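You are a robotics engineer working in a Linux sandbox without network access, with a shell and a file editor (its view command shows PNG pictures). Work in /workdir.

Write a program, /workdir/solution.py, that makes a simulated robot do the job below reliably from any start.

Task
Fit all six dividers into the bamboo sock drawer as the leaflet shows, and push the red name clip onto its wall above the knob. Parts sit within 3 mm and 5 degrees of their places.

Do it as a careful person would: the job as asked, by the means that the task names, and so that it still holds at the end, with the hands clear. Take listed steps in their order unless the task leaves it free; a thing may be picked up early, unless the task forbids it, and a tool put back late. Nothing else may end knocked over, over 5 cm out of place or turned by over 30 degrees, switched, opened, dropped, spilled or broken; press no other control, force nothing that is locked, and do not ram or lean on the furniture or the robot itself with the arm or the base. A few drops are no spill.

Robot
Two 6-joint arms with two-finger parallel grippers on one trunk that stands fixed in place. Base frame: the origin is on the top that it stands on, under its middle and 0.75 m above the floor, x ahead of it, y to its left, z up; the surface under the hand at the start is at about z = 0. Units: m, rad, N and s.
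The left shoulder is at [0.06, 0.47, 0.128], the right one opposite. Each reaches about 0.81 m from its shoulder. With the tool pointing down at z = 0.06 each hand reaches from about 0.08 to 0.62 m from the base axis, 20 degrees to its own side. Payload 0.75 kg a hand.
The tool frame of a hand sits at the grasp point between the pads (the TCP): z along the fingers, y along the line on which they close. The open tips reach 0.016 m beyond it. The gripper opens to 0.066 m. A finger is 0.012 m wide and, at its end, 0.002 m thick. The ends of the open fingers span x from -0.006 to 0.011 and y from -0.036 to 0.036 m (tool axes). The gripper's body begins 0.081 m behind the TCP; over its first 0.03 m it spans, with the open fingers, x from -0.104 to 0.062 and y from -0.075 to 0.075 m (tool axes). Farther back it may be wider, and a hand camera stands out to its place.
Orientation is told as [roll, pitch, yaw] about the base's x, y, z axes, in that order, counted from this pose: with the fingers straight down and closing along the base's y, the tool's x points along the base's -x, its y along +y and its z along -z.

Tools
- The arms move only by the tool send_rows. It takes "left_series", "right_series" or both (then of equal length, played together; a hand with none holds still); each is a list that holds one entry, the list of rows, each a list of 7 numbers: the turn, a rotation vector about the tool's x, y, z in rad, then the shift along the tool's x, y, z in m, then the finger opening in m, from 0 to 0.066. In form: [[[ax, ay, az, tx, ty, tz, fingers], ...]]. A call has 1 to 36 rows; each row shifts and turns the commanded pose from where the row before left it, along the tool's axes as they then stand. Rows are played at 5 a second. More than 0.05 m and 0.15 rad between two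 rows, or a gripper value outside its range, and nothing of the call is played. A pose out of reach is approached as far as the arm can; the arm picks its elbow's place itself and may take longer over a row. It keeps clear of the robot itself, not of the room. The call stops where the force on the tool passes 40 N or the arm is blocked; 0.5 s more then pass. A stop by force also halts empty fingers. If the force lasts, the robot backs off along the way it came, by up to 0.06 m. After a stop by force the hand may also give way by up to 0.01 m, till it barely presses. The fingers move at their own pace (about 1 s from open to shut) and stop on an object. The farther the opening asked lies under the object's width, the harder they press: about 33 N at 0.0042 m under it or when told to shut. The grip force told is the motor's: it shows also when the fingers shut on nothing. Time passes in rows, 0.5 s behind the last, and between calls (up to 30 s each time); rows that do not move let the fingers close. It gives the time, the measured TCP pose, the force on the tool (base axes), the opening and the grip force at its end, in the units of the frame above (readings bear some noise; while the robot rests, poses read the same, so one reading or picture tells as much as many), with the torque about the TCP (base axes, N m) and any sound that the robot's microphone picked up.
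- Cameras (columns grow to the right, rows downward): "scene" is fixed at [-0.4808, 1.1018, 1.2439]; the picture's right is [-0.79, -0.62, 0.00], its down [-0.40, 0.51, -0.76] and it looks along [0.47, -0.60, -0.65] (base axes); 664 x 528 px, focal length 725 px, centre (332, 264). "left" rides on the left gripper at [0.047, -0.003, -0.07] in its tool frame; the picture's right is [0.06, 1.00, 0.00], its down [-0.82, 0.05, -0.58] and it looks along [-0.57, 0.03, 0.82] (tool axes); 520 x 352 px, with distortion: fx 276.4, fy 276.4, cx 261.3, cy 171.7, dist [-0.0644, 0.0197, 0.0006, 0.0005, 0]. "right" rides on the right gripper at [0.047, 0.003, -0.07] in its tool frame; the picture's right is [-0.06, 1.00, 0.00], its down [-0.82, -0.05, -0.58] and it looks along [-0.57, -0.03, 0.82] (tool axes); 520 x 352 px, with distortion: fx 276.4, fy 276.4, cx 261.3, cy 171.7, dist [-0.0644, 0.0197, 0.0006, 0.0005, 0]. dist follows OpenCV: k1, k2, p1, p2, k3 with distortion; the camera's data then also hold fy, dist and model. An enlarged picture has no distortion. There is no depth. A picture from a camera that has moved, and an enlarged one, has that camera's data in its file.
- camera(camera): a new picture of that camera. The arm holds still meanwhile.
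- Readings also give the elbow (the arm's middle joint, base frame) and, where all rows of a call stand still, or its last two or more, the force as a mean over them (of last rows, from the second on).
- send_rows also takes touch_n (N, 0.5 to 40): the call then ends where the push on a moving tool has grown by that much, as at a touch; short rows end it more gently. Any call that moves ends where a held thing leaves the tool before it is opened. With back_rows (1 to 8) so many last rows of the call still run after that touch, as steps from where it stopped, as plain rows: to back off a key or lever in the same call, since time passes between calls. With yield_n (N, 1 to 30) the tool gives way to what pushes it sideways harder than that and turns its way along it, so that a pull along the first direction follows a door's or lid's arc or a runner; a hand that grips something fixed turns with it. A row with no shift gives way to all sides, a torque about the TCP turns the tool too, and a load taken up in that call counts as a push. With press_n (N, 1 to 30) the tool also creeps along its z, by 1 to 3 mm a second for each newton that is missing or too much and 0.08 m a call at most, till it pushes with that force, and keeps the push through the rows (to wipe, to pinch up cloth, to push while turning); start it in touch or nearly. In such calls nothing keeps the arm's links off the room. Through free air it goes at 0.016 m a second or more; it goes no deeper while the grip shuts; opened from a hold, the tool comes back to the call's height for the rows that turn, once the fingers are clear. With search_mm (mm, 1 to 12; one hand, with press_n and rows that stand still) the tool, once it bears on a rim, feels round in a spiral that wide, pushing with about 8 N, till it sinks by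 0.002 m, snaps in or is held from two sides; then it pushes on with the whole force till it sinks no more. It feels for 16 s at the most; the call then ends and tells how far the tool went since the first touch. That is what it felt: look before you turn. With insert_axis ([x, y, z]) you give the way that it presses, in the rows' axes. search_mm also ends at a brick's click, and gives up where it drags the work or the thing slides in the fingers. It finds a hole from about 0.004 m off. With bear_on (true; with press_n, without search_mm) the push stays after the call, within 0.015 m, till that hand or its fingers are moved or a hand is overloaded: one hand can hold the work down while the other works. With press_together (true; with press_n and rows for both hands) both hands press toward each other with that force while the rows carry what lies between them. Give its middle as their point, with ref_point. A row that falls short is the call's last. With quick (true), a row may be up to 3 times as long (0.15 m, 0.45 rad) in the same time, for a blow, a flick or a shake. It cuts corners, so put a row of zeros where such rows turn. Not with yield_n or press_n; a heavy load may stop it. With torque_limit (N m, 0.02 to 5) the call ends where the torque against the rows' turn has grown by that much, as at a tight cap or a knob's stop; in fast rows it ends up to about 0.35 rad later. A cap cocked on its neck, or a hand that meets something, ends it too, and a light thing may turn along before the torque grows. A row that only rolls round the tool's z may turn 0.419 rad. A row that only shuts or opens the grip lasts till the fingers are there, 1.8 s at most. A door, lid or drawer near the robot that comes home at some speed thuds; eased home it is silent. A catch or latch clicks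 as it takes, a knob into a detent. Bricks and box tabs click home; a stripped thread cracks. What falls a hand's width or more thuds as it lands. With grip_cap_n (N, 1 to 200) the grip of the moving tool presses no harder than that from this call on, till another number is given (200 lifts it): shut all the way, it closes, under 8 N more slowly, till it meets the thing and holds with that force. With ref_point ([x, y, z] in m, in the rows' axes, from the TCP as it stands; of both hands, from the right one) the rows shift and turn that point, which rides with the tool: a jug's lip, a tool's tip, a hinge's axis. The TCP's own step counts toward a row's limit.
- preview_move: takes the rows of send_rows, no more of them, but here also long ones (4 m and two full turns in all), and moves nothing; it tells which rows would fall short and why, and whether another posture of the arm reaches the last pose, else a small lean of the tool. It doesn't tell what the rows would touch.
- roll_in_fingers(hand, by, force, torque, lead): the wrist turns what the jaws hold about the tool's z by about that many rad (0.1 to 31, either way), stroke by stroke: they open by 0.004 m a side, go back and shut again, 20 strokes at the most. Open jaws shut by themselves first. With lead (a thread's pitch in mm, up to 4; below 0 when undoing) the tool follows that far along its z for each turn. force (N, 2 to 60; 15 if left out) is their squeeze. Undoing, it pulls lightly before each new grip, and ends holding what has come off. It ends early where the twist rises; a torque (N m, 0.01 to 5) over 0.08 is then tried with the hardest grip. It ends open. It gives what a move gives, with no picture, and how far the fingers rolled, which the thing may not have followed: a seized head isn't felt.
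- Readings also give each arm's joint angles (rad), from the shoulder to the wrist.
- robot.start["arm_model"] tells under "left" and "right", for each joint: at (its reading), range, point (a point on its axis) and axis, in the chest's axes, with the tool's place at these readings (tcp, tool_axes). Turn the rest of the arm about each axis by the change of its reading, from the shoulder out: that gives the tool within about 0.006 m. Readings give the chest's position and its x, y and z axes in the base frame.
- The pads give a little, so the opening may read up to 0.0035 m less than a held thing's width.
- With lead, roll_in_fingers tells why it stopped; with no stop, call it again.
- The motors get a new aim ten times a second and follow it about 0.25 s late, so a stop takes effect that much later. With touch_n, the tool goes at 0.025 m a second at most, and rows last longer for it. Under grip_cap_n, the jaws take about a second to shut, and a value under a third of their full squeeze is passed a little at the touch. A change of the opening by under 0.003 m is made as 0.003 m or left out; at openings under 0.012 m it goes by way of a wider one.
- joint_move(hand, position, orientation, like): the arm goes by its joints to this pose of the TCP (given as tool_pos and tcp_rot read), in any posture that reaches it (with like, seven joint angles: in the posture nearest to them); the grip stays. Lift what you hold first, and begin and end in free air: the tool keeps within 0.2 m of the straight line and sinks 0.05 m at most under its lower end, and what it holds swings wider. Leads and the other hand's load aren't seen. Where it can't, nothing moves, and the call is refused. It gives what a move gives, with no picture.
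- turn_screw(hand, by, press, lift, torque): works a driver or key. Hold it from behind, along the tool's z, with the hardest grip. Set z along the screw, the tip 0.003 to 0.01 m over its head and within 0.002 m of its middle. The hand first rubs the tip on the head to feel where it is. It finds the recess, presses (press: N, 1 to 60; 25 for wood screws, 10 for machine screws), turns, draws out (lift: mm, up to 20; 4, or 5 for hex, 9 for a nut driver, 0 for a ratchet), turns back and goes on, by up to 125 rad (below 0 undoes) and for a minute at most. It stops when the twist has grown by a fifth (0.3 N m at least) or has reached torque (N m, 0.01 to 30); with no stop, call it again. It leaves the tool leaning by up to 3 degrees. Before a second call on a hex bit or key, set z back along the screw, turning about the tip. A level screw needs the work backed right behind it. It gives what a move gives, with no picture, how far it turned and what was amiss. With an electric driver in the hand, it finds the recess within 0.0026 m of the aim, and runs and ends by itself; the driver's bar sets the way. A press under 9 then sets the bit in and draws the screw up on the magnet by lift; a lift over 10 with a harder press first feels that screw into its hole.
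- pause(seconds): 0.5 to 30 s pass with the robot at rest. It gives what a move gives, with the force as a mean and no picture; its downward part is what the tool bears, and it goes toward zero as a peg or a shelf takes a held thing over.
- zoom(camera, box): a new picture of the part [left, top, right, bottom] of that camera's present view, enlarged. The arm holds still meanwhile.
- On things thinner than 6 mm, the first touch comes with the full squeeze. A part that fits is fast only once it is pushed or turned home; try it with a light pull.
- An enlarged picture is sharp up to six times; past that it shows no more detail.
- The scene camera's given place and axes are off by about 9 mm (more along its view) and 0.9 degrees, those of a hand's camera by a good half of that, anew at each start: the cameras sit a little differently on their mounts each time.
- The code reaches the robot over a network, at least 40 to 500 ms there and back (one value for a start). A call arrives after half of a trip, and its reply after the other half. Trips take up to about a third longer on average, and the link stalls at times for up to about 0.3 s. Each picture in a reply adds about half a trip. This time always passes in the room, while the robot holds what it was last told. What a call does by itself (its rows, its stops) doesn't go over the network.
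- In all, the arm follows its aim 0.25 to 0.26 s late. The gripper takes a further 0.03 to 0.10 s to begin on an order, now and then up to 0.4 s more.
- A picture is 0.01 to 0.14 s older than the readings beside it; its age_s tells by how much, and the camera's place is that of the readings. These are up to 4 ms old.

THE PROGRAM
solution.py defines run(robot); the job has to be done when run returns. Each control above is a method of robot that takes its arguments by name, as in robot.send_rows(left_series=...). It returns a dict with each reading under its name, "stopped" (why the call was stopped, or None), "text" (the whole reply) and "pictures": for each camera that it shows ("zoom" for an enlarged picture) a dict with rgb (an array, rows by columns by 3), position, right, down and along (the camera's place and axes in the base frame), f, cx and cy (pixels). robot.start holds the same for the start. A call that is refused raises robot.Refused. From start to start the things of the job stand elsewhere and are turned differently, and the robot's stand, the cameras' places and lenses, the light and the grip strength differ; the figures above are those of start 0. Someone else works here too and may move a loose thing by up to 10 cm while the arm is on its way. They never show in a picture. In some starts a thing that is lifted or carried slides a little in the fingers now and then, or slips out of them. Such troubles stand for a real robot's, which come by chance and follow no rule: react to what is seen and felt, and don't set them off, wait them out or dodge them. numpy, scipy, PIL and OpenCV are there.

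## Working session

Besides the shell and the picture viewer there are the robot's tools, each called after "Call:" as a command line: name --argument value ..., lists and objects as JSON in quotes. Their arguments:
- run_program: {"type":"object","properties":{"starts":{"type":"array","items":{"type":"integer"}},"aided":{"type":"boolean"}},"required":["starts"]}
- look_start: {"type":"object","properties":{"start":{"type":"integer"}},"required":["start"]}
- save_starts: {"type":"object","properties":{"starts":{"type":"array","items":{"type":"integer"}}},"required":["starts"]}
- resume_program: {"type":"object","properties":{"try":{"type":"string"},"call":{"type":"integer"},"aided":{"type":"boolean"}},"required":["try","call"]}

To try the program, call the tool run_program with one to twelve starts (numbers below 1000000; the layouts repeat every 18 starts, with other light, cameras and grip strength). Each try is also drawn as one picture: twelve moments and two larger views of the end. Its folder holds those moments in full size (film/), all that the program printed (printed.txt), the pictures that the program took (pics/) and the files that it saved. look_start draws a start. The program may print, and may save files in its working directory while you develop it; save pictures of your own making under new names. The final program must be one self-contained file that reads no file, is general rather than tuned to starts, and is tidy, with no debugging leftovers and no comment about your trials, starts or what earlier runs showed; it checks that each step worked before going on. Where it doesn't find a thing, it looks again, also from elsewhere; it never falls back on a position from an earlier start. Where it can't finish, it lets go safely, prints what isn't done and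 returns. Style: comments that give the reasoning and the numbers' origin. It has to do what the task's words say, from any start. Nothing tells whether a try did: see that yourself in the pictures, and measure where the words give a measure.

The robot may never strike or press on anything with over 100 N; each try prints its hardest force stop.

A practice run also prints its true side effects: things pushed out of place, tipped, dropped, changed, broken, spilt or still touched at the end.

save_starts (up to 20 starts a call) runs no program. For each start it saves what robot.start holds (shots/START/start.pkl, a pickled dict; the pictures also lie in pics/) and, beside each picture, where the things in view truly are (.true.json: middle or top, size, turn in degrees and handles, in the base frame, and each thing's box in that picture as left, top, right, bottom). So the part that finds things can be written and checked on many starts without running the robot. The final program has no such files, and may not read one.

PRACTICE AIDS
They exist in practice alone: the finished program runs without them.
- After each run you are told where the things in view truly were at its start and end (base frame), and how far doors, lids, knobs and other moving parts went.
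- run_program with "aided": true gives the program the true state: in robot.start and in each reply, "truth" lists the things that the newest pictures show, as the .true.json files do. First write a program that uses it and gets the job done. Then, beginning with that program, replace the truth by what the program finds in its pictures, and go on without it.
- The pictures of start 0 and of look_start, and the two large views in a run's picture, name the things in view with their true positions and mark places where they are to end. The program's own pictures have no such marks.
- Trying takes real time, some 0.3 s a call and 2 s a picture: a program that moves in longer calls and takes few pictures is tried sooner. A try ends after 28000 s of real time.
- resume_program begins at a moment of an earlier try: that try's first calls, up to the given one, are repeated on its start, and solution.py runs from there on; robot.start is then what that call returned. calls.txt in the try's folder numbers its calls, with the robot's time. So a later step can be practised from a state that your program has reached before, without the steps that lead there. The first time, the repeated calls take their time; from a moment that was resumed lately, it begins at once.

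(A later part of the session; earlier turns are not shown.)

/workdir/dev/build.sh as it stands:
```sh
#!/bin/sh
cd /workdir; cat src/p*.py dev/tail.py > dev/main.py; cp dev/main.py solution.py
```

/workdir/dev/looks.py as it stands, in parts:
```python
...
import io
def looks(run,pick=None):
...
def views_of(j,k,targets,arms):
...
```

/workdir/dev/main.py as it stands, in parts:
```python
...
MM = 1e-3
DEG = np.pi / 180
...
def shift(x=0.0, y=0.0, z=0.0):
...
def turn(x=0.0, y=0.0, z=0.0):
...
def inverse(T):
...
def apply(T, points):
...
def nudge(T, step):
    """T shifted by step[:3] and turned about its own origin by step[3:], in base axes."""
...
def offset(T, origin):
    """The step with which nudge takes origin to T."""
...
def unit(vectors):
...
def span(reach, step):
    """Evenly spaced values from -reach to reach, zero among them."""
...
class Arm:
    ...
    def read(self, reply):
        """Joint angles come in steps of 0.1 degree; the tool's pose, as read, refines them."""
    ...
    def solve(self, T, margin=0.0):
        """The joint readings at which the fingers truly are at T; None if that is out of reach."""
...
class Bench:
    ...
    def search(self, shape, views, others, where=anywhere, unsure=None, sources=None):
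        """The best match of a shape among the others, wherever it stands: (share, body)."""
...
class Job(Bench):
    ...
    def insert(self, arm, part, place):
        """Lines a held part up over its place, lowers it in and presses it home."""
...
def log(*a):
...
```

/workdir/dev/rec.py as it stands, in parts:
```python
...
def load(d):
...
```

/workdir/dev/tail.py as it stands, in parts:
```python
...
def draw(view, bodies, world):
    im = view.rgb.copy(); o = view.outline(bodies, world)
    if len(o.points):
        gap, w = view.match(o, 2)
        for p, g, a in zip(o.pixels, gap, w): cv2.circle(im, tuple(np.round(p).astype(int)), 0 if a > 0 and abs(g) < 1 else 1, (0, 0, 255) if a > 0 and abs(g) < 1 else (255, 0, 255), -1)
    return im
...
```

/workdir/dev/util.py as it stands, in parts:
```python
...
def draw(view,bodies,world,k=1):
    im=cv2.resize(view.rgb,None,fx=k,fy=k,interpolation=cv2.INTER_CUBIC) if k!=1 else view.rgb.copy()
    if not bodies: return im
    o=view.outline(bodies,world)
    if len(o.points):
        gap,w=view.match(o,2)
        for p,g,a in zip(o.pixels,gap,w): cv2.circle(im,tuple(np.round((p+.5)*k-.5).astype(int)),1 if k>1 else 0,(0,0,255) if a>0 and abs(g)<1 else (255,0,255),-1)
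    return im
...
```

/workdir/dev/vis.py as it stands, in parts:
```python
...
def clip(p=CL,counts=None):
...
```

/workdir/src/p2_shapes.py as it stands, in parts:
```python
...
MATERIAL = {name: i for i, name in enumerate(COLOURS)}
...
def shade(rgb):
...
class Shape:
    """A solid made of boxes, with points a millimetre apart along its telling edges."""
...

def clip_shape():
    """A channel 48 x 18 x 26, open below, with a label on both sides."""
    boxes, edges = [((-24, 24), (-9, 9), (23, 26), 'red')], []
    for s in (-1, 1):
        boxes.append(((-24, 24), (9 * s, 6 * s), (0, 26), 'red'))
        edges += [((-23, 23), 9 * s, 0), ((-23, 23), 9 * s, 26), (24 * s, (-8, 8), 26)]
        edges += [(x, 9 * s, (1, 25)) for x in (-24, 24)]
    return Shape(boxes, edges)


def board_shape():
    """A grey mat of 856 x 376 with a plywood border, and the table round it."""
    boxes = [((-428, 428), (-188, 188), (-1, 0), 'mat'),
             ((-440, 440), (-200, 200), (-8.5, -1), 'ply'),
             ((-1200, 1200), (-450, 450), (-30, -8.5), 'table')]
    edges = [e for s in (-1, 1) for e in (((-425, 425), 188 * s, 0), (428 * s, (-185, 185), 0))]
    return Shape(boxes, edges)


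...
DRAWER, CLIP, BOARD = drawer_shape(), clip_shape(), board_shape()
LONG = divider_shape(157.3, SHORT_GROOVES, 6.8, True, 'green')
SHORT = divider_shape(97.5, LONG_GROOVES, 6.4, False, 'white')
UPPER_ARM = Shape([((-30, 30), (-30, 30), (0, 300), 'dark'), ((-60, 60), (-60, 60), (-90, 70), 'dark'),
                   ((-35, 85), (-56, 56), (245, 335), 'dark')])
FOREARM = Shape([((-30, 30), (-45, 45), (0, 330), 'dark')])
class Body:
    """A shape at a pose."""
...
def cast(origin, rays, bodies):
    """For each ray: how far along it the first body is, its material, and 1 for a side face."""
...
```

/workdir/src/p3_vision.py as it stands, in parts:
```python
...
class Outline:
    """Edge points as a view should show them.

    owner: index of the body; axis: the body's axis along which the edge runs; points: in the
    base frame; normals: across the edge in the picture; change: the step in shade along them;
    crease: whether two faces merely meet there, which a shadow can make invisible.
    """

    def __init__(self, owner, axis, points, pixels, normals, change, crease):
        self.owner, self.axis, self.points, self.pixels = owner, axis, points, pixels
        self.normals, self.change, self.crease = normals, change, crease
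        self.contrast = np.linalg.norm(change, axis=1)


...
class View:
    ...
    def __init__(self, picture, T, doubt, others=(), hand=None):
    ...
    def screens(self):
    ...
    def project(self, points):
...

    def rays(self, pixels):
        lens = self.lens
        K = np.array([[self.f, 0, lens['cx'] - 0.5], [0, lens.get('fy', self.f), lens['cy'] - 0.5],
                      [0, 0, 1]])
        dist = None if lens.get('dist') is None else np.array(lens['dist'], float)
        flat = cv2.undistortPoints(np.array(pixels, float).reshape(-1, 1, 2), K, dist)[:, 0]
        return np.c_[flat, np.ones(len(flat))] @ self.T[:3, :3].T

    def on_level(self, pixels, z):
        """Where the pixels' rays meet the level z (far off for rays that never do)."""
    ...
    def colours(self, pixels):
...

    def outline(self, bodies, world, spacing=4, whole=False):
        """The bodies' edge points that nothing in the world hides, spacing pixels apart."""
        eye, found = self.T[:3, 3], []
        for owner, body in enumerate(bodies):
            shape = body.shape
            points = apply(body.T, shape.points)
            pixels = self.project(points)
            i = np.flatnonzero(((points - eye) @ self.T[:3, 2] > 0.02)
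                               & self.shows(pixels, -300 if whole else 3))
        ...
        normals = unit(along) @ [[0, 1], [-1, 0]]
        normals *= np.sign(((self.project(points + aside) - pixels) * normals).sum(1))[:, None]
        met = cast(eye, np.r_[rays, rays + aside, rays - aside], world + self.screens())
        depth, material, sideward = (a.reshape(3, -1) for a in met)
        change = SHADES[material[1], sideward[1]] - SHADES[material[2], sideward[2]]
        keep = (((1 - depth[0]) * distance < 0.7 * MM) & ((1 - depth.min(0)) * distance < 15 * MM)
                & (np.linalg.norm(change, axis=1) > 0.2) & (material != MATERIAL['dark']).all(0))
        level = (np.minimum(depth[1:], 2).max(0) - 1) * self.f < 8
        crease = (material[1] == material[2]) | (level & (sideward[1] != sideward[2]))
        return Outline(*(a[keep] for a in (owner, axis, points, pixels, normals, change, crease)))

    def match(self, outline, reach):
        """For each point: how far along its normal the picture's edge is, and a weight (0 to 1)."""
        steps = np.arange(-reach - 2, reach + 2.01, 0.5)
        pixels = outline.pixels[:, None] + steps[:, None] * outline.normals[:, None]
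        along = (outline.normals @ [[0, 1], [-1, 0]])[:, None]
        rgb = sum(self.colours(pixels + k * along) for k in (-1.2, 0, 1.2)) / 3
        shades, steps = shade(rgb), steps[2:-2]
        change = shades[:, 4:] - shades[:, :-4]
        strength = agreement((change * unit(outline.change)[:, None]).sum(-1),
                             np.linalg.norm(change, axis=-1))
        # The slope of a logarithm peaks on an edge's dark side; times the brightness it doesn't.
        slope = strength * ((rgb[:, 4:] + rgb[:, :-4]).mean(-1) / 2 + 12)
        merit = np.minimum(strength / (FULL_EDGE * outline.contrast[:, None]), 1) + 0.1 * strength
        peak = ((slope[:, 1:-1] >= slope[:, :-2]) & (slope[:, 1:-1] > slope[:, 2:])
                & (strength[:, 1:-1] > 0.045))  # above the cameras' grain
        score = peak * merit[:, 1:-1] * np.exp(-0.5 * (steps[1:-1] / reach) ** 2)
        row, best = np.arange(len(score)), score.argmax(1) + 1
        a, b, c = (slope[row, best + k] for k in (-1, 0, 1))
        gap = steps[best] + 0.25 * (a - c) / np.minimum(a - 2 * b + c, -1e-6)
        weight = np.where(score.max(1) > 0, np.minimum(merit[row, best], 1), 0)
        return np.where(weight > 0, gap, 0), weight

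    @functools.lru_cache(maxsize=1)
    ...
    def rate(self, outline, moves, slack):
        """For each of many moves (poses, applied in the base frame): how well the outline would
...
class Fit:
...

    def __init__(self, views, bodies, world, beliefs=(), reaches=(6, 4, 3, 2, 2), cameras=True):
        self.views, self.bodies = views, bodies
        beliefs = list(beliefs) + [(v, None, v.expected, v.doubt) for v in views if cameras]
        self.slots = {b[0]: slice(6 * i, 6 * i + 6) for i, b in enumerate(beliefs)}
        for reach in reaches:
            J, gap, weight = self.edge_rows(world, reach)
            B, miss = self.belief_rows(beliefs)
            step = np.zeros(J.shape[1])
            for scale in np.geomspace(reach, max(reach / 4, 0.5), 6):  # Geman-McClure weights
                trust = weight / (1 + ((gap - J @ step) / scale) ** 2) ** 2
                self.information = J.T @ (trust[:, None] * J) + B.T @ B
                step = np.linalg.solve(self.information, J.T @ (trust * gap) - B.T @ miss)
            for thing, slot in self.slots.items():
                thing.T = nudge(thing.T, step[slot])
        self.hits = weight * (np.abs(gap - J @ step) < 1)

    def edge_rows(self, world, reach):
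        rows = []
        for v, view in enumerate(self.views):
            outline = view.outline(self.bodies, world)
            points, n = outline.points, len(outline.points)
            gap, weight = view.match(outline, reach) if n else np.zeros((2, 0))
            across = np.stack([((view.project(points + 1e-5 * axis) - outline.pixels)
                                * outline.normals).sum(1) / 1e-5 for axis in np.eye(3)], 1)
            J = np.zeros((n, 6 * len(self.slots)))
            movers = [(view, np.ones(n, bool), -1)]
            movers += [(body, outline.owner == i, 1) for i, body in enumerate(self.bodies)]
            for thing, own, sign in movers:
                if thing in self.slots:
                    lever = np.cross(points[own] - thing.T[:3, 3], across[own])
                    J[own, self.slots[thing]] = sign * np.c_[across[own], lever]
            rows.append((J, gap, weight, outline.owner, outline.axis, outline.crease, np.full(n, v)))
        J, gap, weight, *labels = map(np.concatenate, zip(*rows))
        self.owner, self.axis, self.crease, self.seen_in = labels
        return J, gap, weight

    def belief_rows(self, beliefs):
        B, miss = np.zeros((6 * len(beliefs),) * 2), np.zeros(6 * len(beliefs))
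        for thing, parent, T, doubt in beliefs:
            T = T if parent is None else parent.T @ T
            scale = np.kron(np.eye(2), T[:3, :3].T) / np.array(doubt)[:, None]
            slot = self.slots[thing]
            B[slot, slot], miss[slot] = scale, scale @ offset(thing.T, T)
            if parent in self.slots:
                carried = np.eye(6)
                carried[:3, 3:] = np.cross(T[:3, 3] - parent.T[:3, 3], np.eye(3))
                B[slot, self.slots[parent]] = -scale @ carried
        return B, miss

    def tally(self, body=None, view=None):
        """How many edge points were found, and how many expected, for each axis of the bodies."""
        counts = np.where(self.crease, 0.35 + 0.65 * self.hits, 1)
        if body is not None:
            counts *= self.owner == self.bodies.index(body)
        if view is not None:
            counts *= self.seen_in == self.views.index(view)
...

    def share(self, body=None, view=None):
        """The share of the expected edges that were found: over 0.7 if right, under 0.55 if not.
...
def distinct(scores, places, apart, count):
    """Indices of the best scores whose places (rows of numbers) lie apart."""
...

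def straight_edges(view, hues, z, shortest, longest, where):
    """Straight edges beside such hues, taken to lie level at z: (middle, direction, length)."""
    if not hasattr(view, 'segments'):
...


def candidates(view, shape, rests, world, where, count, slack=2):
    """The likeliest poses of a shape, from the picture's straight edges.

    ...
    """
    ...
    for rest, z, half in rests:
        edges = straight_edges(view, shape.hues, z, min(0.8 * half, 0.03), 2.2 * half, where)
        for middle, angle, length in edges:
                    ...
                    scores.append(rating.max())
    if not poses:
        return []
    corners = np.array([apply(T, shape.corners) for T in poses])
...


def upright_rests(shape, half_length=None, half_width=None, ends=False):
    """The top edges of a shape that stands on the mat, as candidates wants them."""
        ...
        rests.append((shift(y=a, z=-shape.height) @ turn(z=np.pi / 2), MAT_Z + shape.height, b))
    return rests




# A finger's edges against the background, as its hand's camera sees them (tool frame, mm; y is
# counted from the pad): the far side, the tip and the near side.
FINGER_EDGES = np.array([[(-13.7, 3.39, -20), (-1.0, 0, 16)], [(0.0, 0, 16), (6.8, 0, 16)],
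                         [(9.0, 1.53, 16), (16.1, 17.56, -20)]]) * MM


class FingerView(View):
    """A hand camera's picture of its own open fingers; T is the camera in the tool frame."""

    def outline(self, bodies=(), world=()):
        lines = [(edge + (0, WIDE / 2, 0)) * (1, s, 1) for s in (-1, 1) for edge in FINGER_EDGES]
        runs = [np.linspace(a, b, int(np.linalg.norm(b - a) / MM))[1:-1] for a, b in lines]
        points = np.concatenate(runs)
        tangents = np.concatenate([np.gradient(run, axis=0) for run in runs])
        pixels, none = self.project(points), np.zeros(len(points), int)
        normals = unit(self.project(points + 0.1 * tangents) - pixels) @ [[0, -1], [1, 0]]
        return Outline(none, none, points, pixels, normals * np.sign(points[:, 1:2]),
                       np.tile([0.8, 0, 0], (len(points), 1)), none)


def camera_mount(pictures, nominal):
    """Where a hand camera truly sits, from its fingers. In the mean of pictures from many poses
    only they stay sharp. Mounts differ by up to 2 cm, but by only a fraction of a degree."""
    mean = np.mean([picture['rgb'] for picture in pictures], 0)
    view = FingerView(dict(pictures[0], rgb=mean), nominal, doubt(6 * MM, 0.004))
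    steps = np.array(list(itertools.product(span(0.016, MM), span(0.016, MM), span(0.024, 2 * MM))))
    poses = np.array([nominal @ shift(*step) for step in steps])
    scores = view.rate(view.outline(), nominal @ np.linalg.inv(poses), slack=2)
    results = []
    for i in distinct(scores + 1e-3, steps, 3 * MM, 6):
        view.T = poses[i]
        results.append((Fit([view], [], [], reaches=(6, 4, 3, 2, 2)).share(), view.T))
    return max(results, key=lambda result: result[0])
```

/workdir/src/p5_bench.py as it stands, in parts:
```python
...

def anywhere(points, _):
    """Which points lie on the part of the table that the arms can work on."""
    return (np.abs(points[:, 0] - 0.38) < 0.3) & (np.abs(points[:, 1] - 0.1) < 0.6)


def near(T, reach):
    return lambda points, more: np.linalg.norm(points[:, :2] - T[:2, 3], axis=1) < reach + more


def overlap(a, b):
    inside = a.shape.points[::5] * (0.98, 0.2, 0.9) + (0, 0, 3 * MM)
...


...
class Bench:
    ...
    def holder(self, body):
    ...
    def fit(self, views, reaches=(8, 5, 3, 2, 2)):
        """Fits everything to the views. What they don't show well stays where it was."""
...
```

View /workdir/pics/a.png

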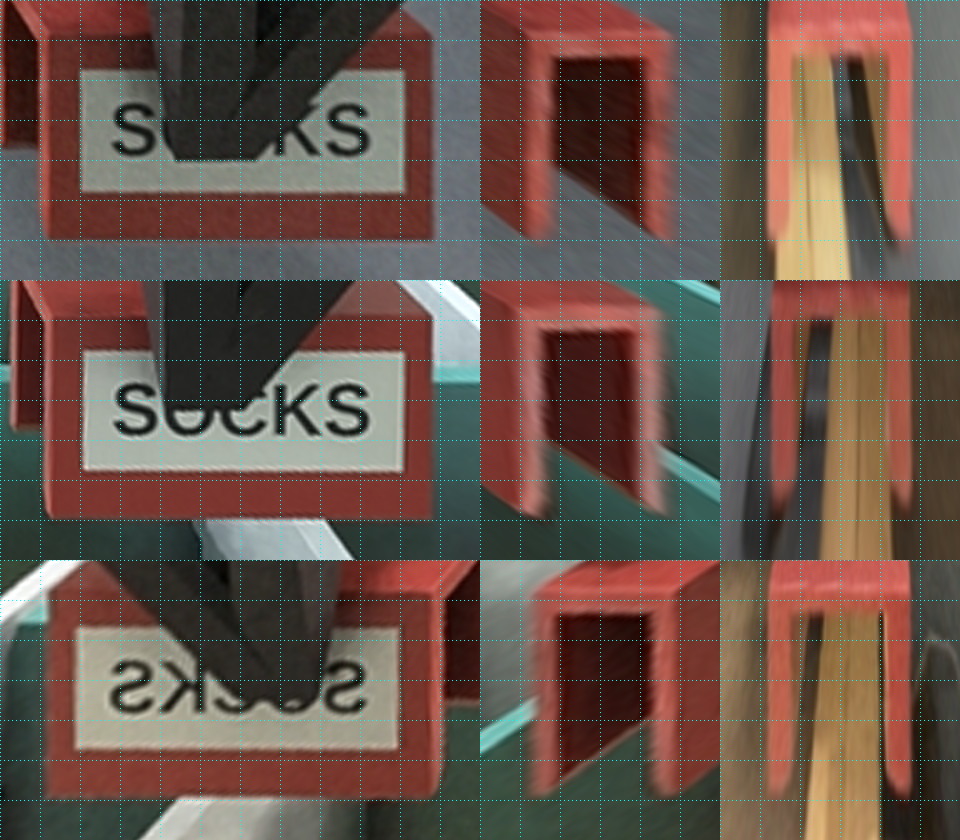

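View /workdir/pics/b.png

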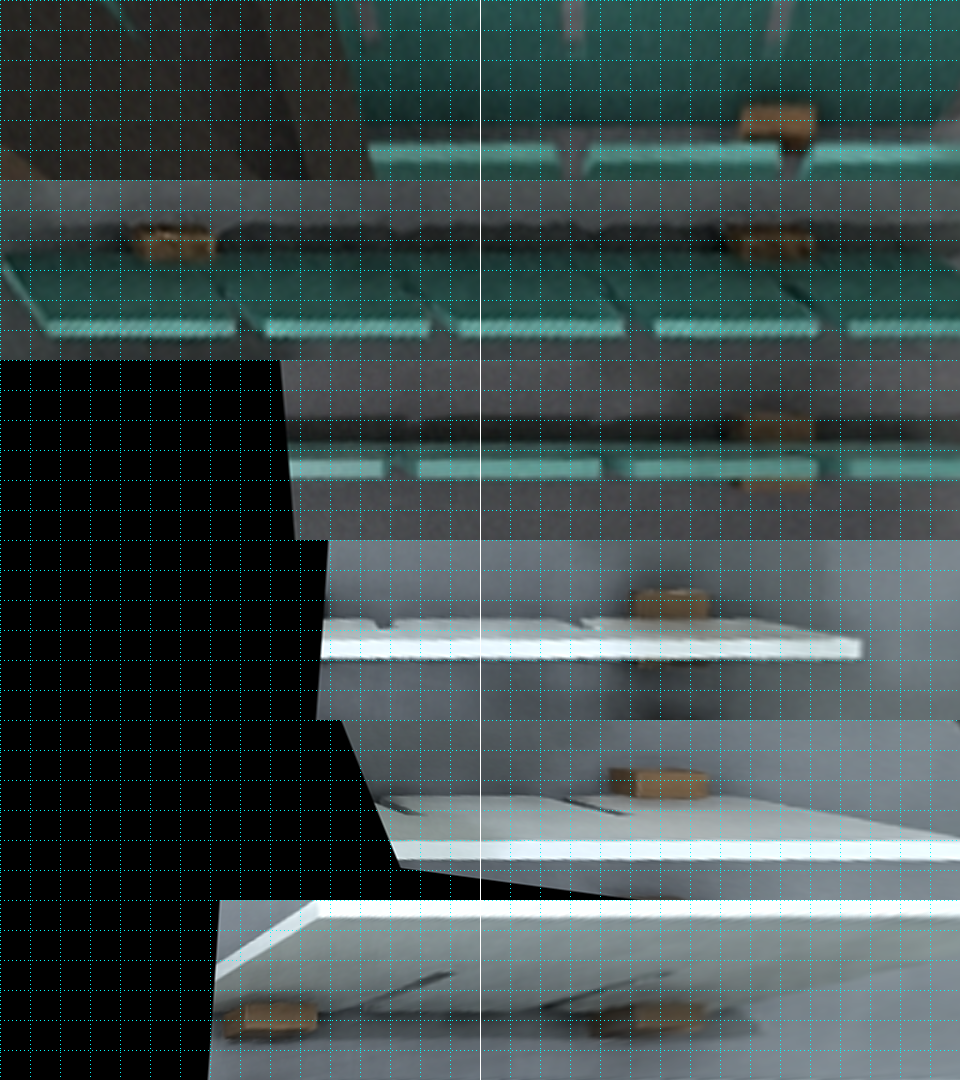

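```bash
cd /workdir && for s in 0 1 3 9; do echo "== $s"; python - <<EOF
import re
import numpy as np
prev=None
for l in open('runs/013_start$s/log.txt'):
    if '=== part' in l: prev=np.zeros(6)
    m=re.search(r'ends \[(.*?)\] grip \[(.*?)\]',l)
    if m:
        g=np.array(m.group(2).split(),float)
        if np.abs((g-prev)*[1,1,1,.1,.1,.1]).max()>1.6: print(l.strip()[:130])
        prev=g
    m=re.search(r'refind (\[.*?\]) \[(.*?)\]',l)
    if m and np.abs(np.array(m.group(2).split(),float)*[1,1,1,.1,.1,.1]).max()>3: print(l.strip()[:130])
EOF
done; grep -v bias runs/013_start0/log.txt | sed -n '/^\[170/,/^\[197/p' | cut -c1-120;  grep -v bias runs/013_start3/log.txt | grep "^\[3[0-5].|" | grep ends | cut -c1-120
```

```text
== 0
[135|50] ends [-0.   0.1 23.9 -0.1  0.8 18.2] grip [ 1.4  0.1  3.3 -4.1 25.7 -1.7]
[197|63] refind [0.46, 0.66, 0.45, 0.5, 0.66] [  1.3   0.8  -4.4  12.5 -35.7  -0.1]
[197|64] ends [ 2.5  1.6 15.7  2.4  1.3 21.9] grip [ -3.2   0.1   3.7  -3.7 -38.1  -0.5]
== 1
[294|95] refind [0.0, 0.0, 0.0, 0.0, 0.0, 0.79] [ -49.   -29.8    1.1    6.7    2.9 -231.6]
== 3
[206|58] ends [ 0.3  0.5 16.   0.1  0.5 24.1] grip [ -0.2   0.8   4.1  -3.6 -43.5  -8.2]
[255|67] ends [ 1.2  0.9 16.7  1.   0.7 24.8] grip [ -0.4   0.3   2.9  -8.1 -42.2  -7.5]
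[309|76] ends [ 1.7  0.6 14.4  1.3  1.3 27. ] grip [  0.7   0.4   4.8  -7.7 -64.9  -7. ]
== 9
[140|47] ends [ 0.7 -0.1 22.2  0.7  0.8 21.4] grip [-1.  -0.3  3.3 -8.5 -3.5 -1.8]
[149|51] refind [0.29, 0.71, 0.71, 0.72, 0.53] [-1.6  0.5 -8.1 14.  16.9 -4.1]
[149|52] ends [ 2.1  0.9 -2.5  2.  -0.4  0.4] grip [-0.3 -0.5 10.  -6.8 15.5  2.3]
[267|86] ends [-2.1 -0.3 24.4 -2.1 -0.4 21.4] grip [  0.7  -0.3   2.3 -11.5  16.1   2.2]
[170|55] look [0.8, 0.78] [0.77, 0.77, 0.78]
[170|55] ends [  1.1  -0.1 -59.9   1.    0.5 -60.2] grip [ 1.8  0.1  3.1 -3.9 27.5 -0.8]
[170|55] === part 0.1 [31.  0. 12.]
[170|55] grip right 60.0 [88.5  0.  52. ]
[170|56] travel right 3 [ 201.2 -159.7   90.2]
[174|56] look [0.94] [0.88, 0.88]
[176|56] at grip [ 0.2  0.2 -0.6  7.7  2.3 -0.5]
[177|56] width 3.8
[178|56] grip left 0.0 [ 0.  0. 52.]
[178|56] travel right 3 [336.8 -43.8 200.8]
[181|56] travel left 1 [287.8  41.  234.8]
[185|57] look [0.97] [0.88, 0.86, 0.81]
[189|57] at grip [ 0.3  0.3 -3.2  7.6  4.5 -2. ]
[190|57] width 3.8
[192|57] travel left 1 [396.1 143.3 154.1]
[193|58] travel right 1 [305.1  72.2 224.3]
[197|59] look [0.79, 0.46] [0.75, 0.7, 0.69]
[309|76] ends [ 1.7  0.6 14.4  1.3  1.3 27. ] grip [  0.7   0.4   4.8  -7.7 -64.9  -7. ]
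[318|81] ends [-2.3 -3.7  7.1 -2.3 -3.9  3.8] grip [  1.2   0.2   4.9  -7.6 -62.5  -3.1]
[326|85] ends [-3.1 -4.4  9.6 -3.1 -4.3  6.5] grip [  1.3   0.2   4.7  -5.7 -62.6  -3.9]
[334|89] ends [-2.3 -1.5  4.5 -2.3 -1.7  1.3] grip [  1.3   0.1   4.6  -4.2 -60.6  -5.2]
[342|94] ends [ 0.3 -0.5  7.9  0.3 -1.   7.3] grip [  0.9   0.3   4.7  -6.  -62.9  -9.8]
[352|98] ends [ 1.2  0.4 -4.6  1.2  0.8 -5.1] grip [  0.9  -0.2   4.7   4.8 -60.5 -10.7]
```

```bash
cd /workdir && python - <<'EOF'
import sys; sys.path.insert(0,'dev')
import rec, numpy as np
np.set_printoptions(precision=1,suppress=True,linewidth=200)
for run,ns in (('013_start0',range(186,194)),('013_start3',range(309,343))):
  L=rec.load('runs/'+run)
  for n in ns:
    r=L[n][3]
    if L[n][1]!='send_rows': continue
    k=list(L[n][2])[0]
    print(n,k[0],len(L[n][2][k][0]),np.array(r['left_tool_pos'])*1e3,np.array(r['left_joint angles'])[[0,1,3,4,5,6]]*1e3,r['left_grip_width'],r['left_contact_force'], *((np.array(r['right_tool_pos'])*1e3,r['right_grip_width']) if run[-1]=='0' else (np.array(L[n][2][k][0][0][:6])*1e3,)))
EOF
grep "bias left" runs/013_start3/log.txt | grep "^\[3[0-5].|"
```

```text
186 l 2 [303.5  43.1 232.3] [1072.  316. 1147.  -47. 1461.   31.] 0.0226 [-0.7, 1.0, -0.6] [345.8 -48.1 185.7] 0.0038
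187 l 11 [309.8  31.3 174.3] [1072.  400. 1208.  -45. 1367.   31.] 0.0226 [-0.4, 0.6, -1.4] [345.7 -48.1 185.8] 0.0038
188 l 1 [309.7  31.3 174.5] [1072.  398. 1206.  -45. 1367.   31.] 0.0226 [-1.7, 1.2, -1.1] [345.7 -48.  185.9] 0.0038
189 l 1 [309.4  31.  174.8] [1072.  398. 1206.  -44. 1368.   28.] 0.0226 [-0.8, 1.3, -0.6] [345.7 -48.  186. ] 0.0038
190 l 2 [309.1  30.8 174.9] [1072.  398. 1206.  -42. 1368.   30.] 0.0038 [-0.6, 0.9, -0.9] [345.7 -48.  186.1] 0.0038
191 r 2 [309.   30.6 175.1] [1072.  398. 1204.  -42. 1368.   30.] 0.0038 [-0.2, 0.2, 0.0] [345.8 -48.  186.5] 0.0219
192 r 12 [309.1  30.4 175.7] [1072.  398. 1204.  -42. 1368.   30.] 0.0038 [0.2, 1.0, -0.2] [369.3 -86.6 227.5] 0.0219
193 l 24 [408.9 143.5 151.8] [ 766.  464. 1168.  -35. 1557.  775.] 0.0038 [2.3, -1.9, -0.1] [369.2 -86.7 228.1] 0.0219
310 l 11 [466.7 119.7 147.9] [  742.   841.   518.   -91.  1883. -1007.] 0.0038 [-6.6, 6.8, 0.7] [17.7 16.   3.2 -5.1  1.6  8.3]
311 l 1 [460.9 123.8 145.1] [  745.   834.   548.   -91.  1897. -1007.] 0.0038 [4.2, -6.2, 1.8] [37.6 24.2  1.2  3.9 -8.2 -0.3]
312 l 1 [463.2 121.9 144.4] [  745.   836.   545.   -93.  1885. -1005.] 0.0038 [2.7, -2.6, 0.7] [-24.3 -16.1  -6.   -1.3   6.1   0.1]
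313 l 1 [463.6 122.1 144.5] [  744.   836.   545.   -93.  1885. -1005.] 0.0038 [1.1, -2.2, -0.2] [-1.3 -1.6 -2.   0.1  0.6  0. ]
314 l 1 [463.7 122.2 144.5] [  744.   836.   545.   -93.  1885. -1005.] 0.0038 [1.7, -0.9, 0.6] [ 0.8 -0.7 -0.8 -0.1 -0.2 -0. ]
315 l 1 [463.7 122.2 144.6] [  744.   834.   546.   -93.  1883. -1005.] 0.0038 [2.9, -3.4, 0.6] [ 0.6 -0.9 -0.9 -0.2 -0.1 -0. ]
319 l 1 [464.5 121.5 145.5] [  742.   834.   543.   -89.  1880. -1002.] 0.0038 [0.6, -1.2, 0.2] [-2.1 -3.3 -1.6 -0.2  0.7  0. ]
320 l 1 [464.6 122.2 147.5] [  742.   838.   529.   -89.  1892. -1012.] 0.0038 [-7.0, 6.1, 0.1] [-0.6  5.7 10.5  1.1  0.1 -0. ]
321 l 1 [463.6 123.9 146.2] [  740.   838.   534.   -91.  1897. -1011.] 0.0038 [-5.0, 4.2, -0.7] [ 8.6  5.5 -5.8  1.1 -1.7 -0. ]
322 l 1 [463.6 123.7 147.3] [  742.   838.   531.   -91.  1899. -1009.] 0.0038 [-4.2, 5.0, -0.3] [-1.8 -5.4  1.1 -3.3 -1.2 -0.2]
323 l 1 [463.3 123.7 147.3] [  742.   834.   536.   -91.  1895. -1007.] 0.0038 [3.7, -3.5, 0.3] [ 2.6  0.7 -0.7 -0.4 -0.9 -0. ]
327 l 1 [463.3 123.  147.4] [  742.   836.   534.   -89.  1895. -1007.] 0.0038 [-3.9, 3.7, -0.3] [-2.1 -2.   1.1 -0.4  0.4 -0. ]
328 l 1 [463.2 123.1 147.4] [  744.   834.   536.   -89.  1894. -1007.] 0.0038 [1.8, -0.7, 0.3] [-1.7  5.5 -1.4  1.1  0.3 -0. ]
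329 l 1 [463.6 123.2 143.3] [  742.   831.   559.   -93.  1876. -1002.] 0.0038 [6.3, -5.8, 2.3] [-0.5 -0.9 -6.1  2.5  1.9  0.3]
330 l 1 [465.6 122.  144.8] [  742.   834.   545.   -94.  1876. -1009.] 0.0038 [-5.1, 4.2, -0.2] [-13.4 -10.2  12.4  -2.    2.7  -0. ]
331 l 1 [465.4 122.5 143.1] [  742.   829.   560.   -94.  1866. -1009.] 0.0038 [5.6, -4.8, 2.0] [ 9.7  3.2 -4.3  0.6 -1.9 -0. ]
335 l 1 [464.2 121.1 143.3] [  744.   829.   559.   -91.  1868. -1005.] 0.0038 [-1.8, 0.9, 0.7] [-7.4 -7.5  3.5 -3.9 -0.2 -0.3]
336 l 1 [465.3 119.6 143.3] [  745.   827.   562.   -89.  1857. -1011.] 0.0038 [4.7, -4.4, 1.9] [ 0.3 -0.2  4.   2.2  1.5  0.2]
337 l 1 [466.9 121.1 143.4] [  740.   831.   557.   -89.  1861. -1011.] 0.0038 [-2.6, 2.4, 0.4] [-0.9 -0.8 -8.3  1.1  1.   0.1]
338 l 1 [466.7 121.  143.5] [  740.   829.   557.   -87.  1859. -1004.] 0.0038 [-1.0, 1.2, 0.1] [ 2.5  1.2  2.5 -2.6 -2.4 -0.3]
339 l 1 [465.6 120.4 146.8] [  742.   834.   539.   -89.  1873. -1007.] 0.0038 [-6.5, 6.0, -0.3] [-3.1  4.8  9.8  0.4  0.3 -0.1]
[309|76]   bias left [-0.1  0.8  0.6 -4.7 -1.4  1. ]
[318|81]   bias left [-0.7  0.4 -0.7 -3.7  0.9  4.1]
[326|85]   bias left [-0.7 -0.2 -1.1 -3.6  0.1  4. ]
[334|89]   bias left [-0.6 -0.1 -2.1 -2.8  1.1  3.5]
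[342|93]   bias left [-0.9  0.5 -0.9 -3.9 -1.6 -2.5]
[352|98]   bias left [-0.3  0.3 -1.2 -4.6 -0.8 -0.7]
```

```bash
cd /workdir/dev && python - <<'EOF'
from util import *
rows=[]
for run in ('013_start0','013_start1','013_start3','013_start9','011_start7'):
  L=rec.load('../runs/'+run); prev=None
  for n,name,kw,r in L:
    if name=='send_rows':
        k=list(kw)[0]; side=k.split('_')[0]
        if len(kw[k][0])==1 and prev: rows.append((prev[side+'_joint angles'][3],r[side+'_joint angles'][3]-prev[side+'_joint angles'][3]))
        prev=r
rows=np.array(rows)
for a in np.arange(.4,1.5,.1):
    m=(rows[:,0]>a)&(rows[:,0]<a+.1)
    if m.any(): print(round(a,1),m.sum(),(rows[m,1]**2).mean()**.5*1e3)
for run in ('013_start0','013_start3','013_start9'):
    for k in pickle.load(open(f'../runs/{run}/looks.pkl','rb')):
        if len(k['targets'])==1 and len(k['arms'])==2:
            a,b=k['state']['arms'][1]['grip'],k['after']['arms'][1]['grip']
            print(run,k['n'],offset(inverse(b),inverse(a))/MM)
EOF
```

```text
0.5 25 10.09554357129918
0.6 47 6.5541930707380445
0.7 22 3.0600059417648815
0.8 5 2.0493901531919216
0.9 17 1.4142135623730963
1.0 32 2.09910695296835
1.1 18 1.0000000000000255
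1.2 16 1.118033988749896
1.3 13 0.6793662204867581
1.4 56 0.812843334052925
013_start0 121 [  0.45  -0.25  -1.51 -11.04  29.78   0.59]
013_start0 182 [ -0.67   0.09  -0.99   1.09 -36.3    1.8 ]
013_start3 190 [ -1.68   0.42  -8.07  -5.16 -45.13  -0.99]
013_start3 239 [ -1.84   0.4   -7.34  -6.15 -46.28  -1.39]
013_start3 290 [ -3.69  -0.18   0.86  -8.75 -64.47  -9.97]
013_start9 124 [ -0.49  -0.08  -2.59  -9.01   7.19 -12.13]
013_start9 195 [-1.14  0.05 -2.32 -1.    0.01 -0.31]
013_start9 250 [ 0.16 -0.13 -0.1  -4.29 14.24  0.8 ]
013_start9 313 [ -1.28   0.1    0.77   4.91   0.36 -11.35]
```

```bash
cd /workdir/dev && python - <<'EOF'
from util import *
for run in ('013_start0','013_start3','013_start9'):
    L=rec.load('../runs/'+run)
    for k in pickle.load(open(f'../runs/{run}/looks.pkl','rb')):
        if len(k['targets'])==1 and len(k['arms'])==2:
            i=k['targets'][0]; a,b=(apply(k[w]['things'][i][1],(0,0,.029)) for w in('state','after'))
            print(run,k['n'],a[2]/MM,b[2]/MM,[(L[n][3]['time'],[t['centre'][2] for t in L[n][3].get('truth',[]) if 'short' in t['name'] and t['centre'][2]>.1]) for n in range(k['n']-3,k['n']+9) if L[n][1]!='send_rows'],[L[n][3]['time'] for n in range(k['n']-5,k['n']+10) if L[n][1]=='send_rows' and len(list(L[n][2].values())[0][0])==2], L[k['n']][3]['right_grip_force'])
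print([t for t in L[k['n']+1][3]['truth'] if 'short' in t['name']][-1])
EOF
```

```text
Traceback (most recent call last):
  File "<stdin>", line 7, in <module>
KeyError: 'time'
```

```bash
cd /workdir/dev && python - <<'EOF'
from util import *
for run in ('013_start0','013_start3','013_start9'):
    L=rec.load('../runs/'+run)
    for k in pickle.load(open(f'../runs/{run}/looks.pkl','rb')):
        if len(k['targets'])==1 and len(k['arms'])==2:
            i=k['targets'][0]; a,b=(apply(k[w]['things'][i][1],(0,0,.029)) for w in('state','after'))
            n=k['n']
            print(run,n,round(a[2]/MM,1),round(b[2]/MM,1),[[t['centre'][2] for t in L[m][3].get('truth',[]) if 'short' in t['name'] and t['centre'][2]>.1] for m in (n+1,n+3)],[round(L[m][3]['time']-L[n][3]['time']) for m in range(n-6,n+12) if L[m][1]=='send_rows' and len(list(L[m][2].values())[0][0])==2], L[n][3]['right_grip_force'])
print([t for t in L[k['n']+1][3]['truth'] if 'short' in t['name']][-1])
EOF
```

```text
013_start0 121 153.2 157.4 [[0.154], [0.154]] [-37, -8, 4, 8, 10] 33.5
013_start0 182 154.4 157.6 [[0.154], [0.154]] [-30, 4, 10, 11] 33.3
013_start3 190 154.1 157.3 [[0.154], [0.154]] [-36, 4, 10, 11] 33.1
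013_start3 239 154.2 159.3 [[0.156], [0.156]] [-40, 5, 10, 11] 33.0
013_start3 290 156.0 162.3 [[0.157], [0.157]] [-29, 4, 13] 33.2
013_start9 124 160.3 162.8 [[0.159], [0.159]] [-41, 3, 8, 10] 32.6
013_start9 195 155.2 158.4 [[0.157], [0.157]] [-30, 3, 9, 10] 33.1
013_start9 250 158.5 158.6 [[0.156], [0.156]] [-38, 4, 10, 11] 33.2
013_start9 313 158.0 157.1 [[0.157], [0.157]] [-37, 4, 9, 10, 22] 32.7
{'name': 'short divider', 'centre': [0.299, 0.101, 0.05], 'size': [0.195, 0.005, 0.058], 'yaw': -45.0, 'tilt': 0, 'foot_top_z': [0.021, 0.079]}
```

```bash
cd /workdir && python - <<'EOF'
s=open('src/p2_shapes.py').read()
old=s[s.index("def clip_shape"):s.index("def board_shape")]
new='''def clip_shape():
    """A channel 48 x 18 x 26, open below, with a label of 40 x 15 on both sides."""
    boxes, edges = [((-24, 24), (-9, 9), (23, 26), 'red')], []
    for s in (-1, 1):
        boxes += [((-24, 24), (9 * s, 5.9 * s), (0, 26), 'red'),
                  ((-20, 20), (9 * s, 9.05 * s), (6, 21), 'white')]
        edges += [((-23, 23), 9 * s, z) for z in (0, 26)] + [(24 * s, (-8, 8), 26)]
        edges += [((-19, 19), 9.05 * s, z) for z in (6, 21)] + [(24 * s, (-5, 5), 23)]
        for k in (-1, 1):
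            edges += [(24 * k, 9 * s, (1, 25)), (24 * k, 5.9 * s, (4, 22)),
                      (20 * k, 9.05 * s, (7, 20))]
    return Shape(boxes, edges)


'''
s=s.replace(old,new)
s=s.replace('''UPPER_ARM = Shape([((-30, 30), (-30, 30), (0, 300), 'dark'), ((-60, 60), (-60, 60), (-90, 70), 'dark'),
''','''RACKS = {shape: Shape([((s * x - 12, s * x + 12), (-13, 13), (0, 12), 'block') for s in (-1, 1)])
         for shape, x in ((LONG, 100), (SHORT, 64))}  # the blocks in which the dividers stand
UPPER_ARM = Shape([((-30, 30), (-30, 30), (0, 300), 'dark'),
                   ((-60, 60), (-60, 60), (-90, 70), 'dark'),
''')
open('src/p2_shapes.py','w').write(s)

s=open('src/p3_vision.py').read()
s=s.replace('''    crease: whether two faces merely meet there, which a shadow can make invisible.
''','''    faint: whether it may well not show: a crease in shadow, or an edge against unknown things.
''')
s=s.replace("normals, change, crease):\n        self.owner","normals, change, faint):\n        self.owner").replace("self.normals, self.change, self.crease = normals, change, crease","self.normals, self.change, self.faint = normals, change, faint")
s=s.replace('''        crease = (material[1] == material[2]) | (level & (sideward[1] != sideward[2]))
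        return Outline(*(a[keep] for a in (owner, axis, points, pixels, normals, change, crease)))
''','''        faint = ((material[1] == material[2]) | (level & (sideward[1] != sideward[2]))
                 | np.isin(material[1:], (MATERIAL['beyond'], MATERIAL['table'])).any(0))
        return Outline(*(a[keep] for a in (owner, axis, points, pixels, normals, change, faint)))
''')
s=s.replace('''        """For each point: how far along its normal the picture's edge is, and a weight (0 to 1)."""
''','''        """For each point: how far along its normal the picture's edge is, a weight (0 to 1), and
        how much brighter it gets there (-1 to 1)."""
        if not len(outline.points):
            return np.zeros((3, 0))
''')
s=s.replace("        return np.where(weight > 0, gap, 0), weight\n","        return np.where(weight > 0, gap, 0), weight, np.tanh(4 * change[row, best, 0])\n")
old=s[s.index("    def __init__(self, views, bodies, world, beliefs"):s.index("    def belief_rows")]
new='''    def __init__(self, views, bodies, world, beliefs=(), reaches=(6, 4, 3, 2, 2), cameras=True):
        self.views, self.bodies = views, bodies
        beliefs = list(beliefs) + [(v, None, v.expected, v.doubt) for v in views if cameras]
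        self.slots = {b[0]: slice(6 * i, 6 * i + 6) for i, b in enumerate(beliefs)}
        for reach in reaches:
            J, gap, weight, pixels_per_metre = self.edge_rows(world, reach)
            B, miss = self.belief_rows(beliefs, J.shape[1])
            step = np.zeros(J.shape[1])
            for scale in np.geomspace(reach, max(reach / 4, 0.5), 6):  # Geman-McClure weights
                trust = weight / (1 + ((gap - J @ step) / scale) ** 2) ** 2
                self.information = J.T @ (trust[:, None] * J) + B.T @ B
                step = np.linalg.solve(self.information, J.T @ (trust * gap) - B.T @ miss)
            for thing, slot in self.slots.items():
                thing.T = nudge(thing.T, step[slot])
        self.hits = weight * (np.abs(gap - J @ step) < np.maximum(0.4 * MM * pixels_per_metre, 1))

    def edge_rows(self, world, reach):
        """How each unknown moves each edge point across its edge, and how far it should move."""
        rows = []
        for v, view in enumerate(self.views):
            outline = view.outline(self.bodies, world)
            points, n = outline.points, len(outline.points)
            across = np.stack([((view.project(points + 1e-5 * axis) - outline.pixels)
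                                * outline.normals).sum(1) / 1e-5 for axis in np.eye(3)], 1)
            J = np.zeros((n, 6 * len(self.slots)))
            movers = [(view, np.ones(n, bool), -1)]
            movers += [(body, outline.owner == i, 1) for i, body in enumerate(self.bodies)]
            for thing, own, sign in movers:
                if thing in self.slots:
                    lever = np.cross(points[own] - thing.T[:3, 3], across[own])
                    J[own, self.slots[thing]] = sign * np.c_[across[own], lever]
            rows.append((J, np.linalg.norm(across, axis=1), *view.match(outline, reach),
                         outline.owner, outline.axis, outline.faint, np.full(n, v)))
        J, pixels_per_metre, gap, weight, brighter, *labels = map(np.concatenate, zip(*rows))
        self.owner, self.axis, self.faint, self.seen_in = labels
        # Blur spreads bright faces, so that a thin part seems thicker, hence nearer, than it is.
        # How far is one more unknown for each body in each view.
        pairs = self.owner * len(self.views) + self.seen_in
        spread = brighter[:, None] * (pairs[:, None] == np.unique(pairs))
        return np.c_[J, spread], gap, weight, pixels_per_metre

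'''
s=s.replace(old,new)
s=s.replace('''    def belief_rows(self, beliefs):
        B, miss = np.zeros((6 * len(beliefs),) * 2), np.zeros(6 * len(beliefs))
''','''    def belief_rows(self, beliefs, unknowns):
        B, miss = np.eye(unknowns) / 0.7, np.zeros(unknowns)  # blur spreads by up to 0.7 pixels
''')
s=s.replace("counts = np.where(self.crease, 0.35 + 0.65 * self.hits, 1)","counts = np.where(self.faint, 0.25 + 0.75 * self.hits, 1)")

old=s[s.index("def straight_edges"):s.index("def candidates")]
new='''def level_edges(view, hues, z, shortest, longest, where):
    """Straight edges beside such hues, taken to lie level at z: (middle, direction, length)."""
    ends = view.on_level(view.segments(hues).reshape(-1, 2), z).reshape(-1, 2, 3)
    middle, along = ends.mean(1), ends[:, 1] - ends[:, 0]
    length, angle = np.linalg.norm(along, axis=1), np.arctan2(along[:, 1], along[:, 0])
    usable = (length > shortest) & (length < longest) & where(middle, 0.55 * longest)
    places = np.c_[middle, length / 4]
    return [(middle[i], angle[i], length[i]) for i in distinct(length * usable, places, 3 * MM, 50)]


'''
s=s.replace(old,new).replace("edges = straight_edges(","edges = level_edges(")
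s=s.replace('''    def outline(self, bodies, world, spacing=4, whole=False):''','''    @functools.cached_property
    def lines(self):
        detector, shades = cv2.createLineSegmentDetector(), shade(self.soft)
        planes = [cv2.cvtColor(self.rgb, cv2.COLOR_RGB2GRAY),
                  np.uint8(np.clip(100 + 70 * (shades[..., 1] + shades[..., 2]), 0, 255))]
        found = [detector.detect(plane)[0] for plane in planes]
        return np.concatenate([np.zeros((1, 1, 4))] + [f for f in found if f is not None])

    def segments(self, hues):
        """The two ends of each straight edge that has one of these hues on a side."""
        a, b = self.lines[..., :2], self.lines[..., 2:]
        beside = (a + b) / 2 + unit(b - a) @ [[0, 1], [-1, 0]] * [[-2], [2]]
        off_hue = np.linalg.norm(shade(self.colours(beside))[..., None, 1:] - hues, axis=-1)
        return self.lines[off_hue.min((1, 2)) < 0.35 + 0.2 * np.abs(hues).max()].reshape(-1, 2, 2)

    def outline(self, bodies, world, spacing=4, whole=False):''')
s=s.replace('''    def rays(self, pixels):
        lens = self.lens
''','''    def rays(self, pixels):
        if not len(pixels):
            return np.zeros((0, 3))
        lens = self.lens
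''')
old=s[s.index("    if not poses:\n        return []"):s.index("def upright_rests")]
new='''    return likeliest(shape, poses, scores, count)


def likeliest(shape, poses, scores, count):
    """The best rated of the poses, without near repeats."""
    corners = np.array([apply(T, shape.corners) for T in poses]).reshape(-1, 8, 3)
    places = np.c_[corners.min(1), corners.max(1), corners[:, ::2].mean(1)]
    return [poses[i] for i in distinct(scores, places, 8 * MM, count) if scores[i] > 0.3]


'''
s=s.replace(old,new)
s=s.replace('''    return rests



''','''    return rests


def strange_segments(view, shape, world):
    """The longest straight edges of a shape's hues that belong to none of the known things."""
    known = np.zeros(view.rgb.shape[:2], np.uint8)
    for pixel in view.outline(world, world, spacing=3).pixels:
        cv2.circle(known, tuple(map(round, pixel)), 2, 1, -1)
    ends = np.clip(view.segments(shape.hues), 0, view.size - 1)
    along = np.int32(np.linspace(ends[:, 0], ends[:, 1], 9) + 0.5)
    middles = ends.mean(1)
    strange = ((known[along[..., 1], along[..., 0]].mean(0) < 0.6)
               & anywhere(view.on_level(middles, 0.03), 0)
               & (cast(view.T[:3, 3], view.rays(middles), view.screens())[0] == np.inf))
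    length = np.linalg.norm(ends[:, 1] - ends[:, 0], axis=1) * strange
    return ends[distinct(length * (length > 12), middles, 2, 40)]


def edges_in_space(views, shape, world):
    """The ends of such edges in the base frame, from where their pictures in two views cross."""
    segments = {view: strange_segments(view, shape, world) for view in views}
    rays = {view: view.rays(segments[view].reshape(-1, 2)).reshape(-1, 2, 3) for view in views}
    edges = []
    for a, b in itertools.permutations(views, 2):
        planes = unit(np.cross(rays[b][:, 0], rays[b][:, 1])).T
        depths = (b.T[:3, 3] - a.T[:3, 3]) @ planes / (rays[a] @ planes + 1e-12)
        ends = a.T[:3, 3] + depths[..., None] * rays[a][:, :, None]
        edges.append(ends.transpose(0, 2, 1, 3).reshape(-1, 2, 3))
    edges = np.concatenate(edges)
    length = np.linalg.norm(edges[:, 1] - edges[:, 0], axis=1)
    possible = ((np.abs(edges[..., 2] - 0.1) < 0.105).all(1) & anywhere(edges.mean(1), 0)
                & (length > 0.02) & (length < 2.1 * shape.half_length))
    edges, length = edges[possible], length[possible]
    # Any two lines cross somewhere; a true edge also lies on one in the other views.
    along, support = np.linspace(edges[:, 0], edges[:, 1], 12), np.zeros(len(edges))
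    for view in views:
        drawn = np.zeros(view.rgb.shape[:2], np.uint8)
        cv2.polylines(drawn, list(np.int32(segments[view] + 0.5)), False, 1, 2)
        pixels = np.int32(np.clip(view.project(along) + 0.5, 0, view.size - 1))
        support += drawn[pixels[..., 1], pixels[..., 0]].mean(0)
    places = np.c_[edges.mean(1), length / 4]
    return edges[distinct((support - 1.3) * np.sqrt(length), places, 8 * MM, 10)]


def fallen_candidates(views, shape, world, count):
    """The likeliest poses of a shape that may lie or lean any way: each of its four long edges
    is laid along each edge seen in space, then slid along it and rolled about it."""
    families = []
    for a, b in edges_in_space(views, shape, world):
        way, length = unit(b - a), np.linalg.norm(b - a)
        frame = shift(*(a + b) / 2) @ turn(z=np.arctan2(way[1], way[0])) @ turn(y=-np.arcsin(way[2]))
        moves = np.array([shift(x=x) @ turn(x=roll) for roll in span(12 * DEG, 6 * DEG)
                          for x in span(max(shape.half_length - length / 2, 0) + 4 * MM, 4 * MM)])
        for (_, y, z), roll in itertools.product(shape.corners[:4], range(0, 360, 30)):
            rest = turn(x=roll * DEG) @ shift(0, -y, -z)
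            body = Body(shape, frame @ rest)
            if body.middle()[2] > 0 and (body.middle() - frame[:3, 3]) @ frame[:3, 2] < 0.026:
                families.append((body, frame @ moves @ rest))
    ratings = [np.zeros(len(poses)) for _, poses in families]
    weights = np.full(len(families), 3.0)  # so that a pose which is hardly in view rates low
    for view in views:
        for i, (body, poses) in enumerate(families):
            outline = view.outline([body], world + [body], spacing=8)
            weight = np.sqrt(len(outline.points))
            ratings[i] += weight * view.rate(outline, poses @ inverse(body.T), slack=2)
            weights[i] += weight
    best = [poses[rating.argmax()] for (_, poses), rating in zip(families, ratings)]
    return likeliest(shape, best, [r.max() / w for r, w in zip(ratings, weights)], count)

''')
s=s.replace('''def level_edges(''','''def anywhere(points, _):
    """Which points lie on the part of the table that the arms can work on."""
    return (np.abs(points[:, 0] - 0.38) < 0.3) & (np.abs(points[:, 1] - 0.1) < 0.6)


def near(T, reach):
    return lambda points, more: np.linalg.norm(points[:, :2] - T[:2, 3], axis=1) < reach + more


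def level_edges(''')
open('src/p3_vision.py','w').write(s+'\n')
for f in ('dev/tail.py','dev/util.py'):
    t=open(f).read().replace("gap, w = view.match","gap, w, _ = view.match").replace("gap,w=view.match","gap,w,_=view.match"); open(f,'w').write(t)
s=open('src/p5_bench.py').read()
old=s[s.index("def anywhere"):s.index("def overlap")]
s=s.replace(old,'')
open('src/p5_bench.py','w').write(s)
EOF
sh dev/build.sh; cd dev; cat > t17.py <<'EOF'
from looks import *
for run in sys.argv[1:]:
    out={}
    for j,k,t,a in looks(run):
        v=views_of(j,k,t,a); T0=[b.T for b in t]; f=j.fit(v)
        for b,T in zip(t,T0):
            key=('drawer' if b is j.drawer else {LONG:'long',SHORT:'short',CLIP:'clip'}[b.shape]+(' held' if j.holder(b) else ' seated' if b in j.seats else ''))
            out.setdefault(key,[]).append(int(100*f.share(b)))
            if len(t)==1 and len(a)==2: out.setdefault('handover dz',[]).append((round((b.T[2,3]-T[2,3])/MM,1)))
    print(run,out)
EOF
python t17.py 013_start0 013_start3 & python t17.py 013_start1 013_start9 013_start5; wait
```

```text
013_start0 {'long': [89, 85], 'drawer': [89, 91, 90, 88, 89, 90, 89, 90, 88, 85, 85, 86, 83, 80, 80, 82, 80], 'long held': [90, 88, 88, 90, 90, 87, 86], 'long seated': [77, 84], 'short': [93, 95], 'short held': [98, 86, 87, 88, 82, 98, 65, 77, 68], 'handover dz': [0.6, 0.6], 'short seated': [79]}
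013_start3 {'long': [86, 86], 'drawer': [94, 93, 93, 91, 91, 93, 90, 88, 87, 89, 88, 88, 89, 88, 85, 81, 81, 81, 83, 79, 82, 81, 81, 80, 84, 84, 87, 85, 88, 84, 74, 75, 74], 'long held': [88, 90, 89, 89, 89, 86, 90], 'long seated': [87, 88], 'short': [96, 97, 96, 97], 'short held': [85, 87, 84, 84, 84, 86, 88, 77, 82, 83, 85, 84, 80, 81, 95, 81, 77, 77, 74, 74, 74], 'short seated': [89, 81, 79, 82], 'handover dz': [-0.2, 1.8, 3.1], 'clip': [79], 'clip held': [77, 66]}
013_start1 {'long': [85, 81], 'drawer': [89, 88, 88, 89, 83, 86, 86, 86, 78, 79, 77, 76, 80, 80, 79, 79, 85, 87, 89, 81, 78, 80, 81, 76, 68, 56], 'long held': [89, 87, 88, 89, 87, 84], 'long seated': [84, 82], 'short': [99, 92, 96, 96], 'short held': [89, 69, 73, 67, 83, 69, 75, 73, 92, 88, 89, 88, 91, 85], 'handover dz': [1.5, 1.3], 'short seated': [91, 86, 87, 90], 'clip': [0, 82], 'clip held': [76, 66]}
013_start9 {'long': [88, 83], 'drawer': [90, 90, 91, 91, 91, 91, 92, 92, 88, 84, 84, 85, 85, 85, 85, 78, 81, 80, 80, 79, 79, 81, 82, 83, 84, 82, 84, 82, 83, 82, 82, 79, 88, 88], 'long held': [88, 90, 88, 90, 93, 94, 93], 'long seated': [89, 86], 'short': [94, 96, 91, 97], 'short held': [97, 85, 43, 80, 82, 77, 75, 98, 84, 90, 92, 86, 97, 90, 86, 85, 74, 92, 86, 83, 83, 83, 74], 'handover dz': [1.1, 3.7, -2.0, -1.0], 'short seated': [85, 92, 82, 83], 'clip': [85], 'clip held': [75, 52]}
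013_start5 {'long': [72, 84]}
```

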